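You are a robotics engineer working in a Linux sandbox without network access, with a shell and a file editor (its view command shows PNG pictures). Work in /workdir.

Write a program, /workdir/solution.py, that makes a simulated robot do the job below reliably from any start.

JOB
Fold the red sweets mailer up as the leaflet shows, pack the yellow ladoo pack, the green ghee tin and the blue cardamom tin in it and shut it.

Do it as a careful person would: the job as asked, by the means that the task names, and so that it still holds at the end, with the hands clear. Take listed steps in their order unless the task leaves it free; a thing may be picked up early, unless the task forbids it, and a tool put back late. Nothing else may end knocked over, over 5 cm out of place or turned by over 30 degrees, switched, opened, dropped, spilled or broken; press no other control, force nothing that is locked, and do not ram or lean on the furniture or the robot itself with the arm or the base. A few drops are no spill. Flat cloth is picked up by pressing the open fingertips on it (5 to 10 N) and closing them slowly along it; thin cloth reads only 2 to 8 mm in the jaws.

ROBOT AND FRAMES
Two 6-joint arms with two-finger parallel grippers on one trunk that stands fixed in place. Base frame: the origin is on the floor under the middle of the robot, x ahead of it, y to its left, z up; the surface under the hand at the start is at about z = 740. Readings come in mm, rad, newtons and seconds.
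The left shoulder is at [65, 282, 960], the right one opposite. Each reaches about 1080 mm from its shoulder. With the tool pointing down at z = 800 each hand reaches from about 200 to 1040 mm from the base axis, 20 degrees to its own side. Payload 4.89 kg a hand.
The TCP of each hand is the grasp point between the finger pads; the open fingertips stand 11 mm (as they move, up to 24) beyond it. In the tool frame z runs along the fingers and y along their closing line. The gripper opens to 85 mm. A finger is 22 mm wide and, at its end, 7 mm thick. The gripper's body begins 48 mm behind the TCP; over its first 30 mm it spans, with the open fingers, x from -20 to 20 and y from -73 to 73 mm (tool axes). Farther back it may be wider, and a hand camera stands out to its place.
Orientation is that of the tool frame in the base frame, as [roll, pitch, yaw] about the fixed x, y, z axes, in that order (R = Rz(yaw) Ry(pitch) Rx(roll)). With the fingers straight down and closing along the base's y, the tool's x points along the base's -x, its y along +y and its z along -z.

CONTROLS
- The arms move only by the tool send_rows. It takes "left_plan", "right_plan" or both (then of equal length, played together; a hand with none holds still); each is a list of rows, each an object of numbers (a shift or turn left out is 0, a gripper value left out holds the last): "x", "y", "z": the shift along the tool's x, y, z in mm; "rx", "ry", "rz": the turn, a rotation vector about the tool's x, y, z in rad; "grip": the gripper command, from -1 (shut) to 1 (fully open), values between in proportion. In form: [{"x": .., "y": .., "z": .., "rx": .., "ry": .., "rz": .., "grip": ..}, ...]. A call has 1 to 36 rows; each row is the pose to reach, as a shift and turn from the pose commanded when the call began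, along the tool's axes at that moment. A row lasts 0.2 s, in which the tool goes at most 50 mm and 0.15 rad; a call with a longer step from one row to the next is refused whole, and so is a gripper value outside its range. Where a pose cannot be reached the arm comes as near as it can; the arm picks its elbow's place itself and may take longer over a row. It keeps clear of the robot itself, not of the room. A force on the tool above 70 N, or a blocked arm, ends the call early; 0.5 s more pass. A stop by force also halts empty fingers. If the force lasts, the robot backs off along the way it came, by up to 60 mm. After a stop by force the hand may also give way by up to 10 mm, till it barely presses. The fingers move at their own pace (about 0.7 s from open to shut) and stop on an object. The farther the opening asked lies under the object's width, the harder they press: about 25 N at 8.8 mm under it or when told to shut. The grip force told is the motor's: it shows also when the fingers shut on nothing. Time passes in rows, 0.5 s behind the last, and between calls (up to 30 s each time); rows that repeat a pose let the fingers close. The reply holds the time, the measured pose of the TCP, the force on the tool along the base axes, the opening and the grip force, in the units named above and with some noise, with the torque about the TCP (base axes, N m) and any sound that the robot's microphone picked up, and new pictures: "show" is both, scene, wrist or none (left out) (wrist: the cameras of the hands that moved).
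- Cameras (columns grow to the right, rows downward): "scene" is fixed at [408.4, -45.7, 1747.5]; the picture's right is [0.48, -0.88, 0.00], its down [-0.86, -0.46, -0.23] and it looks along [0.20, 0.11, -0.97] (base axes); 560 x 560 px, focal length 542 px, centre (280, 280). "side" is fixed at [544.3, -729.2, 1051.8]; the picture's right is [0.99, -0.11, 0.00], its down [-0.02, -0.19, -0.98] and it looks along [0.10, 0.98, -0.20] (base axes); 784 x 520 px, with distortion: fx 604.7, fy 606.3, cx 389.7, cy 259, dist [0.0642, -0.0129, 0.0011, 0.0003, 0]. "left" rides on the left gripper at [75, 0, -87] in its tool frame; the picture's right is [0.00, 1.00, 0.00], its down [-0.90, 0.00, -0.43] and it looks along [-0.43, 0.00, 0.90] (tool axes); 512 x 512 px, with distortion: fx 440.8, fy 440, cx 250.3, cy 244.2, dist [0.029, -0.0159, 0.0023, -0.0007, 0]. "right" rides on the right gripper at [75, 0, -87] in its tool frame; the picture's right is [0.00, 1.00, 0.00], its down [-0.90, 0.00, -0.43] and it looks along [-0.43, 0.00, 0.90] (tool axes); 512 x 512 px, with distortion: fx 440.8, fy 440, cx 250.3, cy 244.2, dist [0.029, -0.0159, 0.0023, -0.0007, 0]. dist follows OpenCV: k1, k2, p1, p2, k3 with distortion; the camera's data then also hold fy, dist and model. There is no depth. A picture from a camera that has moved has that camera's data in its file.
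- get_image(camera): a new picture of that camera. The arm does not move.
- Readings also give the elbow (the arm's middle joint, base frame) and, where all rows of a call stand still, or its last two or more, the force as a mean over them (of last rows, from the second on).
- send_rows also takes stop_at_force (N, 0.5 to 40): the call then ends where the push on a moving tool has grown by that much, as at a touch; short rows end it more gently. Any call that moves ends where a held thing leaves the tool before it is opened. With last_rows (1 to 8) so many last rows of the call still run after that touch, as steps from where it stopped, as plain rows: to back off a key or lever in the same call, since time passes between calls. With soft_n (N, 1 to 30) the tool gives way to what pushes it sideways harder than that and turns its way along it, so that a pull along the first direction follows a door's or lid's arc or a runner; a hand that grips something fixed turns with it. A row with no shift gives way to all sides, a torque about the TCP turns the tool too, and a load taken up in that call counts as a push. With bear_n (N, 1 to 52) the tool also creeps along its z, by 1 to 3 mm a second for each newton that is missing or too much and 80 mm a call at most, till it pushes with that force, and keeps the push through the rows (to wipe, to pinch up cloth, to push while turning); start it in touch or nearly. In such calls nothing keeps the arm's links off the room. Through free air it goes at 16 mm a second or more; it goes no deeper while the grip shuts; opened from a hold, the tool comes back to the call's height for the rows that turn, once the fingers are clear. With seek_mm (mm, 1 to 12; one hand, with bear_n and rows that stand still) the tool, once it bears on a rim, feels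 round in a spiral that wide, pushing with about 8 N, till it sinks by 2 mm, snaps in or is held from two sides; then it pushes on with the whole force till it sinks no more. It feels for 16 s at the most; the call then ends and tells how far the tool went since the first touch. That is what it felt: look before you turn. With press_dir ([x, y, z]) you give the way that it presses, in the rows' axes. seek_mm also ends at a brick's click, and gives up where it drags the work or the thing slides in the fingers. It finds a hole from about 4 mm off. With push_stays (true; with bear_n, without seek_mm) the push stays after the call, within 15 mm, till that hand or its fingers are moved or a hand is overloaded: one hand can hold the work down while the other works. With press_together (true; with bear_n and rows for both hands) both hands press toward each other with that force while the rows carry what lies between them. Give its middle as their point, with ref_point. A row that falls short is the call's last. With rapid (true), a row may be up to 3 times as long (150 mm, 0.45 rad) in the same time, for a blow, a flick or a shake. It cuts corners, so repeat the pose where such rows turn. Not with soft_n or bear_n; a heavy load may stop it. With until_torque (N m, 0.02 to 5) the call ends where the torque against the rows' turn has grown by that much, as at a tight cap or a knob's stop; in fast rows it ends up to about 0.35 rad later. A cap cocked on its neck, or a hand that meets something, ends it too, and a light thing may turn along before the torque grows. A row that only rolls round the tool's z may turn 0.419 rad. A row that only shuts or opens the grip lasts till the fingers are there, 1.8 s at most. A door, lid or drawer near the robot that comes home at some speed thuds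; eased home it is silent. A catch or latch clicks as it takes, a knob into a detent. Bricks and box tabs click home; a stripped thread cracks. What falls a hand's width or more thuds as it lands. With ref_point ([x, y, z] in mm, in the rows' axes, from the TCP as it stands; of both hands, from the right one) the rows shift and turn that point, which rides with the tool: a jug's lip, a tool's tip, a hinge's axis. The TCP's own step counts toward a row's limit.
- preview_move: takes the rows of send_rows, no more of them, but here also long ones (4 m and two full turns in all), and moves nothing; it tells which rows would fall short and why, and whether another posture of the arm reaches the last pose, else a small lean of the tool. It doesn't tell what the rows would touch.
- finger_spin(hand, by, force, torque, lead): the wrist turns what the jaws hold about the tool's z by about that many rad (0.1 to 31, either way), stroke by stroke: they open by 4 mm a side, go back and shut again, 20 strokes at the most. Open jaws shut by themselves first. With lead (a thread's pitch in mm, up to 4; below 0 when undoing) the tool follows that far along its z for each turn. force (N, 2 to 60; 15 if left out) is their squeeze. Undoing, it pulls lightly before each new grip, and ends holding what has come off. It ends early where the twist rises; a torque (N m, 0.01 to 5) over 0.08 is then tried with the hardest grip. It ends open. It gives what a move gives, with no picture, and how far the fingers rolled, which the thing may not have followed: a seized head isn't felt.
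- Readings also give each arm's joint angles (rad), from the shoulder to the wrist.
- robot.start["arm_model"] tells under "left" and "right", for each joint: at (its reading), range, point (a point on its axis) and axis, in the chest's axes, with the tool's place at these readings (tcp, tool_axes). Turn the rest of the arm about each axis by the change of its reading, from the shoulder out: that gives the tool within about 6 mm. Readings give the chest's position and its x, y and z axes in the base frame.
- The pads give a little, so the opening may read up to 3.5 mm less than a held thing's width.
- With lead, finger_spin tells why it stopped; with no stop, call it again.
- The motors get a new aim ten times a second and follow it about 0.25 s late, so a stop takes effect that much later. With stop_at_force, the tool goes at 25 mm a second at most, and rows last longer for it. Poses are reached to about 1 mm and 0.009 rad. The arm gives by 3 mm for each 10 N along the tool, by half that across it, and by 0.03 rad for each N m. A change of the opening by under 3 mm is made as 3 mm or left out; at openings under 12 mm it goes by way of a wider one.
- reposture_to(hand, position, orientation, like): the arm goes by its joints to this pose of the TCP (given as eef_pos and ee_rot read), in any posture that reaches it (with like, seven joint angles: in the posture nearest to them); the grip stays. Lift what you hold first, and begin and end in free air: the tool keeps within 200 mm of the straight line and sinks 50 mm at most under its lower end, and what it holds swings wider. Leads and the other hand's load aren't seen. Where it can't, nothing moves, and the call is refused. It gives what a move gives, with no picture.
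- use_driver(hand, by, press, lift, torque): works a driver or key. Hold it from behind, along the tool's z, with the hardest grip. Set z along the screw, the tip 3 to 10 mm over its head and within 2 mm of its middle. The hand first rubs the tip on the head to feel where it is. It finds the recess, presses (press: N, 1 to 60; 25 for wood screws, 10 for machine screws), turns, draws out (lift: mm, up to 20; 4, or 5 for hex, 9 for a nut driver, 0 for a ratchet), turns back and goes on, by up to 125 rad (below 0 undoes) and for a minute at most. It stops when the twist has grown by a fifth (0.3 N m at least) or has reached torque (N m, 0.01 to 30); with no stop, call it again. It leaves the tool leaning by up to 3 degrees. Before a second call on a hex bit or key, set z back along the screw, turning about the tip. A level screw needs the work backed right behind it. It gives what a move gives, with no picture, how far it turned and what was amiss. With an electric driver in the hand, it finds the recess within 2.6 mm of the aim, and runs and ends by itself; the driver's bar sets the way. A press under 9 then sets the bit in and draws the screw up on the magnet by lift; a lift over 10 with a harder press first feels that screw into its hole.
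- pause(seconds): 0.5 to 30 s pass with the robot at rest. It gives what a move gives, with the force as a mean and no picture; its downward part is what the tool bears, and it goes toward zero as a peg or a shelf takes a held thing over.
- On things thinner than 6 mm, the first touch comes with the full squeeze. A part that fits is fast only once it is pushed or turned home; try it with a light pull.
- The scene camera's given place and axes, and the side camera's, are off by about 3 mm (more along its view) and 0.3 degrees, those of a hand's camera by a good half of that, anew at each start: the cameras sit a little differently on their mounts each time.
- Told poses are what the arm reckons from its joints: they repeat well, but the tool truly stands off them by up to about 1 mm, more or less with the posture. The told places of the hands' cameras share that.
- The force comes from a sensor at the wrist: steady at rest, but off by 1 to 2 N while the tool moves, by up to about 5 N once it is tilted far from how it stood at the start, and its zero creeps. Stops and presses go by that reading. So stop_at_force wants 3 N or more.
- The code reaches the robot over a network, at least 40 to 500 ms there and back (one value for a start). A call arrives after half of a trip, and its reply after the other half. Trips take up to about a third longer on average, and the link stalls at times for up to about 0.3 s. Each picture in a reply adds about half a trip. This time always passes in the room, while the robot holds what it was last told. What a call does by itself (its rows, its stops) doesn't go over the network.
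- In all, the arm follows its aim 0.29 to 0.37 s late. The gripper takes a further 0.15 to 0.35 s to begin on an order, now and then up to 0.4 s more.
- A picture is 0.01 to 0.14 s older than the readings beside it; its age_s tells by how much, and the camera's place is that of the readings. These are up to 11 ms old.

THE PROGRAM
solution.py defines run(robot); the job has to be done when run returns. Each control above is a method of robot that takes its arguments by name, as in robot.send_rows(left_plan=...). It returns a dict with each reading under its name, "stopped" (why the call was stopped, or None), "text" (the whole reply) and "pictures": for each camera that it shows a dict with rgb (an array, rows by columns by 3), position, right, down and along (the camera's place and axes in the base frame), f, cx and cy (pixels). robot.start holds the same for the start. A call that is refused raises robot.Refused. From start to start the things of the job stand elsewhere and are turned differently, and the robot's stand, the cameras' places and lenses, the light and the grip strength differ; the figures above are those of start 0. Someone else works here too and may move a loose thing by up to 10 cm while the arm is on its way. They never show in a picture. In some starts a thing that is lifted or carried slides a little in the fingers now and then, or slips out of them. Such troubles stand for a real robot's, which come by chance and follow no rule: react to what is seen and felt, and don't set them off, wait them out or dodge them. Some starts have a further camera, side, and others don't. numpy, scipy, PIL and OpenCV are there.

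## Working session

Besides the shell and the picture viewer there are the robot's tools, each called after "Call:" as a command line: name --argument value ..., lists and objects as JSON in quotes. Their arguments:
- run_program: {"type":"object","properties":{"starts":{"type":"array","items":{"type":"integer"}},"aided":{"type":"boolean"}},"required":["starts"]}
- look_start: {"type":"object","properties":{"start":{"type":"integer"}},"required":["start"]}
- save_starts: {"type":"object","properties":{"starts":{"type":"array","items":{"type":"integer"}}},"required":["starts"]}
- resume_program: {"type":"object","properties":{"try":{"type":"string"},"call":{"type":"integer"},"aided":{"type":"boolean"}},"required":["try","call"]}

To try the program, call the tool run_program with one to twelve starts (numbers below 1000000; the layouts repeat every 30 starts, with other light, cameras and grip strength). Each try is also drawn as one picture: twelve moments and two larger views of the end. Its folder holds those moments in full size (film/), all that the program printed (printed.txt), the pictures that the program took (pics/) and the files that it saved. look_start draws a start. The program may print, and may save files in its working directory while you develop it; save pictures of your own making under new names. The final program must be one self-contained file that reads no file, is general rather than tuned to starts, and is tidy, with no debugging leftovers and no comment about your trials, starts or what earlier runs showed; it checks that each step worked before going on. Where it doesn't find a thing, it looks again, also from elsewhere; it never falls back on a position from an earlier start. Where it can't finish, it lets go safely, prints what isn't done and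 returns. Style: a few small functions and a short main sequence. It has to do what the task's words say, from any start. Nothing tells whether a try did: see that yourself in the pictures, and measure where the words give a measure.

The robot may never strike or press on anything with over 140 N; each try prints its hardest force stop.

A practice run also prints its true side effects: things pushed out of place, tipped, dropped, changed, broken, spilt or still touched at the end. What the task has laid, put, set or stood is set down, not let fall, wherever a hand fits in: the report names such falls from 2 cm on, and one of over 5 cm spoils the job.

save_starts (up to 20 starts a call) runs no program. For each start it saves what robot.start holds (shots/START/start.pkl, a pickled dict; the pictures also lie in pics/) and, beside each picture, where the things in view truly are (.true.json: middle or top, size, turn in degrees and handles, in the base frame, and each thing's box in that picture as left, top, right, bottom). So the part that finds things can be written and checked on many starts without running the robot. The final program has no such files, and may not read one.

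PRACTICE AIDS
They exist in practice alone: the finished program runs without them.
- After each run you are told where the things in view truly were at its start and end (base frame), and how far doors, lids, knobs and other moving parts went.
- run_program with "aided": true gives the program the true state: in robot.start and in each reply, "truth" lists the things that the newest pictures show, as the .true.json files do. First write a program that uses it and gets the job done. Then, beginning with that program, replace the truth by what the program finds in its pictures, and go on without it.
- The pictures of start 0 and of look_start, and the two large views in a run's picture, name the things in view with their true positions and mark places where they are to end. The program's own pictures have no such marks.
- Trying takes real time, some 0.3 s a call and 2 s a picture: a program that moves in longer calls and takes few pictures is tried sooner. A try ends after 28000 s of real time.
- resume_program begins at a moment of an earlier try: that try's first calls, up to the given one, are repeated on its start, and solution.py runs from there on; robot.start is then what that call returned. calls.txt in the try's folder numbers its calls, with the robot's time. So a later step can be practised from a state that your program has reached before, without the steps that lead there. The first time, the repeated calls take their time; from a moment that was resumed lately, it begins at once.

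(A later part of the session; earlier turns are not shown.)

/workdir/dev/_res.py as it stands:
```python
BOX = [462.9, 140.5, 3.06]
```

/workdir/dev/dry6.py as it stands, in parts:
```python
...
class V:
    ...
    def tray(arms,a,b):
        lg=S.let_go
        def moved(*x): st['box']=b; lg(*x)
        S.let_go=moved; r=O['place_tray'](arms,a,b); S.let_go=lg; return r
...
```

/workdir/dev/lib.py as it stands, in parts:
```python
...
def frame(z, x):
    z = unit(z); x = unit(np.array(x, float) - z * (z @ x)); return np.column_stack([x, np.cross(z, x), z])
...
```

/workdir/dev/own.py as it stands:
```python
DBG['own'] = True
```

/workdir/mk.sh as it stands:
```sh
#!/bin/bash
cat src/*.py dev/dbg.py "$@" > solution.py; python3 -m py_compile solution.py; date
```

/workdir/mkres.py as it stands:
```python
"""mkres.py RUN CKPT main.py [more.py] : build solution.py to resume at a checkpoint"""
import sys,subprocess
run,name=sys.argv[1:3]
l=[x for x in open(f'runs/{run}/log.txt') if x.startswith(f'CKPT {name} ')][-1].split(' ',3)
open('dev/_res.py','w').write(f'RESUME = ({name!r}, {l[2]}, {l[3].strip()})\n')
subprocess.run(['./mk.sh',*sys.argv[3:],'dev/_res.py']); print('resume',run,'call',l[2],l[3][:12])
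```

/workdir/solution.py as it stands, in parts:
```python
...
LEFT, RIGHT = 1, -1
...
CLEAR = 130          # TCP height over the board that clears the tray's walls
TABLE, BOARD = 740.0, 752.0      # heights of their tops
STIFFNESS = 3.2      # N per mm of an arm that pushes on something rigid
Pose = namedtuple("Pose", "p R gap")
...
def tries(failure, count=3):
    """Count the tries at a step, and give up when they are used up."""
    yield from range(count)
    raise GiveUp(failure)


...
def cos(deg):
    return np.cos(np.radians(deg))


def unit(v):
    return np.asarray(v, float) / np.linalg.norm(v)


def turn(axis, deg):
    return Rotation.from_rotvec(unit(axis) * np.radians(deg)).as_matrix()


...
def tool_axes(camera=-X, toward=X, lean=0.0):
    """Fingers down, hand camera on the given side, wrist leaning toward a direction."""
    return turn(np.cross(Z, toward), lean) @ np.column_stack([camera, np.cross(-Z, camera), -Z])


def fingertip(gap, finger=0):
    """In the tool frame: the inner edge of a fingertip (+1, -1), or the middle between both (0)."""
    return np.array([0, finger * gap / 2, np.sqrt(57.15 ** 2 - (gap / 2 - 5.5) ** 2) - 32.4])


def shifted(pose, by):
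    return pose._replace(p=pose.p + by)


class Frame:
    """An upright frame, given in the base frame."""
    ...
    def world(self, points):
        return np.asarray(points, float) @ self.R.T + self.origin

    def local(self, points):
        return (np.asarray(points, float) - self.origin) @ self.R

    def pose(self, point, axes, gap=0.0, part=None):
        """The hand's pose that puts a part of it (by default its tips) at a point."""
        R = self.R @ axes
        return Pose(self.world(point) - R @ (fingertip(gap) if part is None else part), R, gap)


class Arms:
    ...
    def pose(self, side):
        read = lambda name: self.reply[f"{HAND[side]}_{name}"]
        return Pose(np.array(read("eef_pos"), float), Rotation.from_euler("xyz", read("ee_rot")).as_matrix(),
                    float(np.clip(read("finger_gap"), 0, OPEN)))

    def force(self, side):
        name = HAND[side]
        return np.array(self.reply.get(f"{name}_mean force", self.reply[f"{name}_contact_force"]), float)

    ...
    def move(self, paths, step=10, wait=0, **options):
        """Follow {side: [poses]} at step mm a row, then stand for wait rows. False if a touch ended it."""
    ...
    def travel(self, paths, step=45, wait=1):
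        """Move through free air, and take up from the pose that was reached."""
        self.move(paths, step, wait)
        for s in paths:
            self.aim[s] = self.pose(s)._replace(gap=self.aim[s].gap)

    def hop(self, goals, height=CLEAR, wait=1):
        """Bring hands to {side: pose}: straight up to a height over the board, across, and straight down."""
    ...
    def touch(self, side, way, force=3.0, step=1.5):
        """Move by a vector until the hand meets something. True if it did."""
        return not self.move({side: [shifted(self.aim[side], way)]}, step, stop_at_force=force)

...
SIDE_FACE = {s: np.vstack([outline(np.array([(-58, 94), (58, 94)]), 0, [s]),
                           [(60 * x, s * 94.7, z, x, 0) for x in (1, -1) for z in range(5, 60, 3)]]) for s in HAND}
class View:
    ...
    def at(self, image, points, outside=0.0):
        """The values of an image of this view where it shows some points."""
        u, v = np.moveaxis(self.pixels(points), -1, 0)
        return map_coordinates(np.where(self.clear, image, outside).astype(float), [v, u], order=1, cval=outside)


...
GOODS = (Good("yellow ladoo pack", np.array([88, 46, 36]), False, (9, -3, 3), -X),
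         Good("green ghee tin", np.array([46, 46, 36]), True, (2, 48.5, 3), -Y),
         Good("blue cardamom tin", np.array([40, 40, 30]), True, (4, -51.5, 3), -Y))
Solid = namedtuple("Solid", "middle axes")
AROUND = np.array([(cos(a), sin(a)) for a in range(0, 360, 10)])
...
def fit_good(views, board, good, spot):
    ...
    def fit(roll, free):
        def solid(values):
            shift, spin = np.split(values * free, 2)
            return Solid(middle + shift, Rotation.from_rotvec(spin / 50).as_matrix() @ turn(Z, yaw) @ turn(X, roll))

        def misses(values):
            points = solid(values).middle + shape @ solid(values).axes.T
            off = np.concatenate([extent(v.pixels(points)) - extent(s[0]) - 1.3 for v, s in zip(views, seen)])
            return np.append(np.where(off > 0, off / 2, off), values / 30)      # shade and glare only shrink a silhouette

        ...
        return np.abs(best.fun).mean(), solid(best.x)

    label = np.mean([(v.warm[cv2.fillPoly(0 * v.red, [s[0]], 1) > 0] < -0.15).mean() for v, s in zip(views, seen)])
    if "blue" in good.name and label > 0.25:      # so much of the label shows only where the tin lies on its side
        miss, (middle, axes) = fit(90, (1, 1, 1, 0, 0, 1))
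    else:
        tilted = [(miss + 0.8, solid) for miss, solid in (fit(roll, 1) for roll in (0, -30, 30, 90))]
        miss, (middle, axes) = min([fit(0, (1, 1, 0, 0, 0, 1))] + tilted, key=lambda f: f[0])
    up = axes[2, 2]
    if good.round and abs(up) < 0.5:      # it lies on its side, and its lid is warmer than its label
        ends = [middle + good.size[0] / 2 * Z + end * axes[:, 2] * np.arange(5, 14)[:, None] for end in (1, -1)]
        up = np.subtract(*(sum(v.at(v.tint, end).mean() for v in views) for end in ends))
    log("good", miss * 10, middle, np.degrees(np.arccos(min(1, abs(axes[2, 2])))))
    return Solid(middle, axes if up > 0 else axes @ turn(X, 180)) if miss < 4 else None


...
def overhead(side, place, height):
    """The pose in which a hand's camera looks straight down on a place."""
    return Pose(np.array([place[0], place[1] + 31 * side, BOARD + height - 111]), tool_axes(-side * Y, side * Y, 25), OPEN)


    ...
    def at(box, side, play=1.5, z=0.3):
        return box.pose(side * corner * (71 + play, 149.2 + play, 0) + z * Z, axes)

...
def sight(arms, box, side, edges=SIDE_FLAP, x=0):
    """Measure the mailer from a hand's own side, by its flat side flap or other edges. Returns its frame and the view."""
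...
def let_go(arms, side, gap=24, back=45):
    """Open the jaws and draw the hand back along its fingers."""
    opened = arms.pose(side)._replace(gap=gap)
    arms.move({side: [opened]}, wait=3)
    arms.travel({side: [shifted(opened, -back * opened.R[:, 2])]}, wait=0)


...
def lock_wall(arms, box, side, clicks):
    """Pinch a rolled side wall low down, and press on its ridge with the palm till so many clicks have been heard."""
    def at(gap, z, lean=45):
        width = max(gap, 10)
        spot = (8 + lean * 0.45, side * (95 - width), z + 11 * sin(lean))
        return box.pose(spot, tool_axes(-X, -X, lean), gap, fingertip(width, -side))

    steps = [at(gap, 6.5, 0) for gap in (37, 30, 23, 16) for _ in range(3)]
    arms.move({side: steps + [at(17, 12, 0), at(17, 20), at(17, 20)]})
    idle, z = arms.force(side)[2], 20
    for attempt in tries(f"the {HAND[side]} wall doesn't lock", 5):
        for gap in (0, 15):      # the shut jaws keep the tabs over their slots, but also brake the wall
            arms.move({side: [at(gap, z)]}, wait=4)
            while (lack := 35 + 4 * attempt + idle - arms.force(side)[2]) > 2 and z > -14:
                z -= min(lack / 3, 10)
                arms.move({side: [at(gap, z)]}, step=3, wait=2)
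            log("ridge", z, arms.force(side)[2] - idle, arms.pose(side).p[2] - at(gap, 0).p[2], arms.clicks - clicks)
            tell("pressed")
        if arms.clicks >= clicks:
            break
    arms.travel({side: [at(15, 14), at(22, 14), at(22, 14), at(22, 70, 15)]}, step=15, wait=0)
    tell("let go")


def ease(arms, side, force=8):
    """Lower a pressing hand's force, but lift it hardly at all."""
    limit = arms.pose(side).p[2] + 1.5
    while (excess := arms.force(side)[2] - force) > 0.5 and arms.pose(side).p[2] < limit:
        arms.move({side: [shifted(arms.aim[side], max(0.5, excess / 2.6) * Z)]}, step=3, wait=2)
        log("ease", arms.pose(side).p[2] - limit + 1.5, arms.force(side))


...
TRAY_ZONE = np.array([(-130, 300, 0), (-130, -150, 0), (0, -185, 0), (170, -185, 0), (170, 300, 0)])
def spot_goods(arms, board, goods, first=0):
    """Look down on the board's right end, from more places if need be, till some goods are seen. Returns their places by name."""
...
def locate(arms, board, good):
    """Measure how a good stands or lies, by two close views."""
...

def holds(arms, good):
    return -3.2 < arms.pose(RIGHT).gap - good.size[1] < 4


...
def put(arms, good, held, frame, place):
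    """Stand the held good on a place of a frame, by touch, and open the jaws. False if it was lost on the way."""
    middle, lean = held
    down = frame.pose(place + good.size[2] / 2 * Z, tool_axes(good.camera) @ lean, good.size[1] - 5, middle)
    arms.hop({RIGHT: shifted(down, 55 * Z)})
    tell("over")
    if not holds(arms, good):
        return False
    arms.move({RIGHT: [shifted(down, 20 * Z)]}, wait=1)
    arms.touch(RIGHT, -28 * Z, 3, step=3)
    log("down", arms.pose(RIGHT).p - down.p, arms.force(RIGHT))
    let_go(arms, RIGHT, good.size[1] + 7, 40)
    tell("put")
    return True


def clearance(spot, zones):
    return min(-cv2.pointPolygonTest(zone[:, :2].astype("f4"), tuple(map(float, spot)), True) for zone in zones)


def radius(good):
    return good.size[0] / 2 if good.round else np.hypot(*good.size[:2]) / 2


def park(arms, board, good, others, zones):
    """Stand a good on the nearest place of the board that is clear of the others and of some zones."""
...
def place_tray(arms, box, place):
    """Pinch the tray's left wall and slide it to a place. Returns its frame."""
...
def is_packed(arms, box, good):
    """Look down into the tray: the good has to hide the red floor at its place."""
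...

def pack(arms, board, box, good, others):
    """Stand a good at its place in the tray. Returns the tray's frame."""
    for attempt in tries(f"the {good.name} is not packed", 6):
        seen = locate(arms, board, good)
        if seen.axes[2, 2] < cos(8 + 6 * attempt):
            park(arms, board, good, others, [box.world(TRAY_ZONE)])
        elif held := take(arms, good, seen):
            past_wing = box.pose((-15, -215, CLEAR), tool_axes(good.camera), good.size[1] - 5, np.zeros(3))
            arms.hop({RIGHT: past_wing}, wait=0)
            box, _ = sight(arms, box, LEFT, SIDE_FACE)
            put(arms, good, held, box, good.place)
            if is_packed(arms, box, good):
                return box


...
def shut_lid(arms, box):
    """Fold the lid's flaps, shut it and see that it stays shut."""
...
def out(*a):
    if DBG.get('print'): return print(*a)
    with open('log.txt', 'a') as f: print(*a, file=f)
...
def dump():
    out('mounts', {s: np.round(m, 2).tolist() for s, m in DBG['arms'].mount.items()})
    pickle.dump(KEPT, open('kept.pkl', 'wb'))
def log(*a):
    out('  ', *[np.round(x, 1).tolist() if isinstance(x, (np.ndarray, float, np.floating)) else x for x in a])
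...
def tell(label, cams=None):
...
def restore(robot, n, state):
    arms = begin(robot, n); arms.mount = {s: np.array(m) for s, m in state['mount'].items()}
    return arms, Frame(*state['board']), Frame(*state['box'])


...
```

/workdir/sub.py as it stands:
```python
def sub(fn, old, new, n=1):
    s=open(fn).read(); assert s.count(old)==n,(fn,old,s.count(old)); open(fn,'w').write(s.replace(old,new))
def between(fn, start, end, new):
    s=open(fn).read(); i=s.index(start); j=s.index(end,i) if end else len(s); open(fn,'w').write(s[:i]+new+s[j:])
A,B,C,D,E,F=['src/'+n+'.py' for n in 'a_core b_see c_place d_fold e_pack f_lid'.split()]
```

```bash
cd /workdir && cat > p_.py <<'EOF'
from sub import *
sub(D, '''        arms.move({side: [shifted(arms.aim[side], max(0.5, excess / 2.6) * Z)]}, step=3, wait=2)
''', '''        slack = arms.force(side) * (1, 1, 0) / STIFFNESS / 2
        arms.move({side: [shifted(arms.aim[side], slack + max(0.5, excess / 2.6) * Z)]}, step=3, wait=2)
''')
sub(D, '''            arms.move({side: [at(gap, z)]}, wait=4)
''', '''            z += 4 * (attempt > 0)
            arms.move({side: [at(gap, z)]}, wait=4)
''')
sub(B, 'Solid = namedtuple("Solid", "middle axes")', 'Solid = namedtuple("Solid", "middle axes size")')
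sub(B, "return Solid(middle + shift, Rotation.from_rotvec(spin / 50).as_matrix() @ turn(Z, yaw) @ turn(X, roll))",
       "return middle + shift, Rotation.from_rotvec(spin / 50).as_matrix() @ turn(Z, yaw) @ turn(X, roll)")
sub(B, """            points = solid(values).middle + shape @ solid(values).axes.T
""", """            place, axes = solid(values)
            points = place + shape @ axes.T
""")
between(B, "    up = axes[2, 2]\n", None, '''    size, up = good.size, axes[2, 2]
    if abs(up) < 0.5 and good.round:      # it lies on its side, and its lid is warmer than its label
        ends = [middle + size[0] / 2 * Z + end * axes[:, 2] * np.arange(5, 14)[:, None] for end in (1, -1)]
        up = np.subtract(*(sum(v.at(v.tint, end).mean() for v in views) for end in ends))
    elif abs(up) < 0.5:      # the pack fits in on a narrow side too
        size, up, axes = size[[0, 2, 1]], -axes[2, 1], axes @ turn(X, 90)
    log("good", miss * 10, middle, np.degrees(np.arccos(min(1, abs(axes[2, 2])))), size)
    return Solid(middle, axes if up > 0 else axes @ turn(X, 180), size) if miss < 4 else None
''')
between(E, "def holds(", "def clearance(", '''def holds(arms, width):
    return -4 < arms.pose(RIGHT).gap - width < 4


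def take(arms, good, seen):
    """Grip a good by its top. Returns where its base is in the hand, and the hand's lean against it; None if it was missed."""
    up, (_, width, height) = seen.axes[:, 2], seen.size
    tilt, toward = np.degrees(np.arccos(min(up[2], 1))), unit(up * (1, 1, 0) + 1e-6 * Y)
    camera = -toward if good.round else turn(np.cross(toward, Z), tilt) @ seen.axes[:, 0]
    axes = tool_axes(camera * (-1 if camera[0] > 0 and tilt < 60 else 1), toward, min(tilt, 60))
    middle = fingertip(width) - (height / 2 - 17 + 7 * (tilt > 60)) * Z
    above = Pose(seen.middle - axes @ (middle + 40 * Z), axes, width + 16)
    arms.hop({RIGHT: above}, 110)
    if not arms.touch(RIGHT, 40 * axes[:, 2], 5, step=5):
        arms.move({RIGHT: [arms.aim[RIGHT]._replace(gap=width - 5)]}, wait=3)
        log("gap", arms.pose(RIGHT).gap)
        if holds(arms, width):
            lean = turn(Y, min(0, 60 - tilt))
            return middle + lean.T @ Z * height / 2, lean
        arms.move({RIGHT: [arms.aim[RIGHT]._replace(gap=width + 16)]}, wait=3)
    arms.travel({RIGHT: [above]})
    return None


def put(arms, good, held, frame, place):
    """Stand the held good on a place of a frame, by touch, and open the jaws. False if it was lost on the way."""
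    (base, lean), grip = held, arms.aim[RIGHT].gap
    down = frame.pose(place, tool_axes(good.camera) @ lean, grip, base)
    for height in (55, 20):
        if height > 20:
            arms.hop({RIGHT: shifted(down, height * Z)})
    tell("over")
    if not holds(arms, grip + 5):
        return False
    arms.move({RIGHT: [shifted(down, 20 * Z)]}, wait=1)
    arms.touch(RIGHT, -28 * Z, 3, step=3)
    log("down", arms.pose(RIGHT).p - down.p, arms.force(RIGHT))
    let_go(arms, RIGHT, grip + 12, 40)
    tell("put")
    return True


''')
sub(E, '''    for height in (55, 20):
        if height > 20:
            arms.hop({RIGHT: shifted(down, height * Z)})
''', '''    arms.hop({RIGHT: shifted(down, 55 * Z)})
''')
between(E, "def pack(", None, '''def fetch_from_under_lid(arms, board, box, good, others):
    """If a good lies where the lid is in the hand's way, slide the tray off it and move it clear. Returns the tray's frame."""
    spot, zones = spot_goods(arms, board, [good])[good.name], [box.world(TRAY_ZONE)]
    if clearance(spot, zones) > radius(good) - 8 or box.local((*spot, BOARD))[1] > -90:
        return box
    aside = place_tray(arms, box, Frame(box.world(130 * Y), box.yaw))
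    park(arms, board, good, others, zones)
    return place_tray(arms, aside, box)


def pack(arms, board, box, good, others):
    """Stand a good at its place in the tray. Returns the tray's frame."""
    for attempt in tries(f"the {good.name} is not packed", 6):
        box = fetch_from_under_lid(arms, board, box, good, others)
        seen = locate(arms, board, good)
        if seen.axes[2, 2] < cos(8 + 6 * attempt):
            park(arms, board, good, others, [box.world(TRAY_ZONE)])
        elif held := take(arms, good, seen):
            past_wing = box.pose((-15, -215, CLEAR), tool_axes(good.camera), arms.aim[RIGHT].gap, np.zeros(3))
            arms.hop({RIGHT: past_wing}, wait=0)
            box, _ = sight(arms, box, LEFT, SIDE_FACE)
            if holds(arms, seen.size[1]):
                put(arms, good, held, box, good.place)
                if is_packed(arms, box, good):
                    return box
''')
EOF
python3 p_.py; cat > dev/t3.py <<'EOF'


def run(robot):
    arms, board, box = restore(robot, *RESUME[1:])
    try:
        aside = place_tray(arms, box, Frame(box.world(130 * Y), box.yaw))
        held = take(arms, GOODS[1], locate(arms, board, GOODS[1])); put(arms, GOODS[1], held, box, (85, -135, 0))
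        seen = locate(arms, board, GOODS[0]); base, lean = take(arms, GOODS[0], seen)
        down = Frame(seen.middle, 0).pose((0, 0, 0), tool_axes(-X, -Y, 62), 41, base - 18 * Z)
        arms.hop({RIGHT: shifted(down, 25 * Z)}); arms.touch(RIGHT, -30 * Z, 3, step=3); let_go(arms, RIGHT, 80, 40)
        arms.hop({RIGHT: overhead(RIGHT, board.world((0, -350, 0)), 500)})
        box = place_tray(arms, aside, box); out('SET UP')
        for k, good in enumerate(GOODS):
            box = pack(arms, board, box, good, GOODS[k + 1:])
        shut_lid(arms, box); out('DONE')
    except GiveUp as why:
        print(why)
    finally:
        dump()
EOF
python3 mkres.py 060_start70 placed dev/t3.py dev/own.py; python3 - <<'EOF'
import solution as S, numpy as np
# base point check for the leaning grip: the old formula put the middle at place + h/2
lean=S.turn(S.Y,-30); R=S.tool_axes(-S.Y)@lean; print(np.round(R@(lean.T@S.Z),2))
EOF
```

```text
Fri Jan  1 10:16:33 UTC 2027
resume 060_start70 call 231 {'t': 462.1,
[ 0.  0. -1.]
```

```bash
cd /workdir; ls; ls runs | tail -8; wc -l solution.py src/*.py
```

```text
__pycache__
dev
geo0.py
grip_view.py
mk.sh
mkres.py
mont.py
p_.py
pics
rect.py
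runs
shots
solution.py
src
start0
sub.py
t1.py
v
060_start74
060_start75
060_start81
060_start89
061_start65
062_start65
063_start65
064_start65
  1168 solution.py
   184 src/a_core.py
   214 src/b_see.py
    90 src/c_place.py
   301 src/d_fold.py
   159 src/e_pack.py
   134 src/f_lid.py
  2250 total
```

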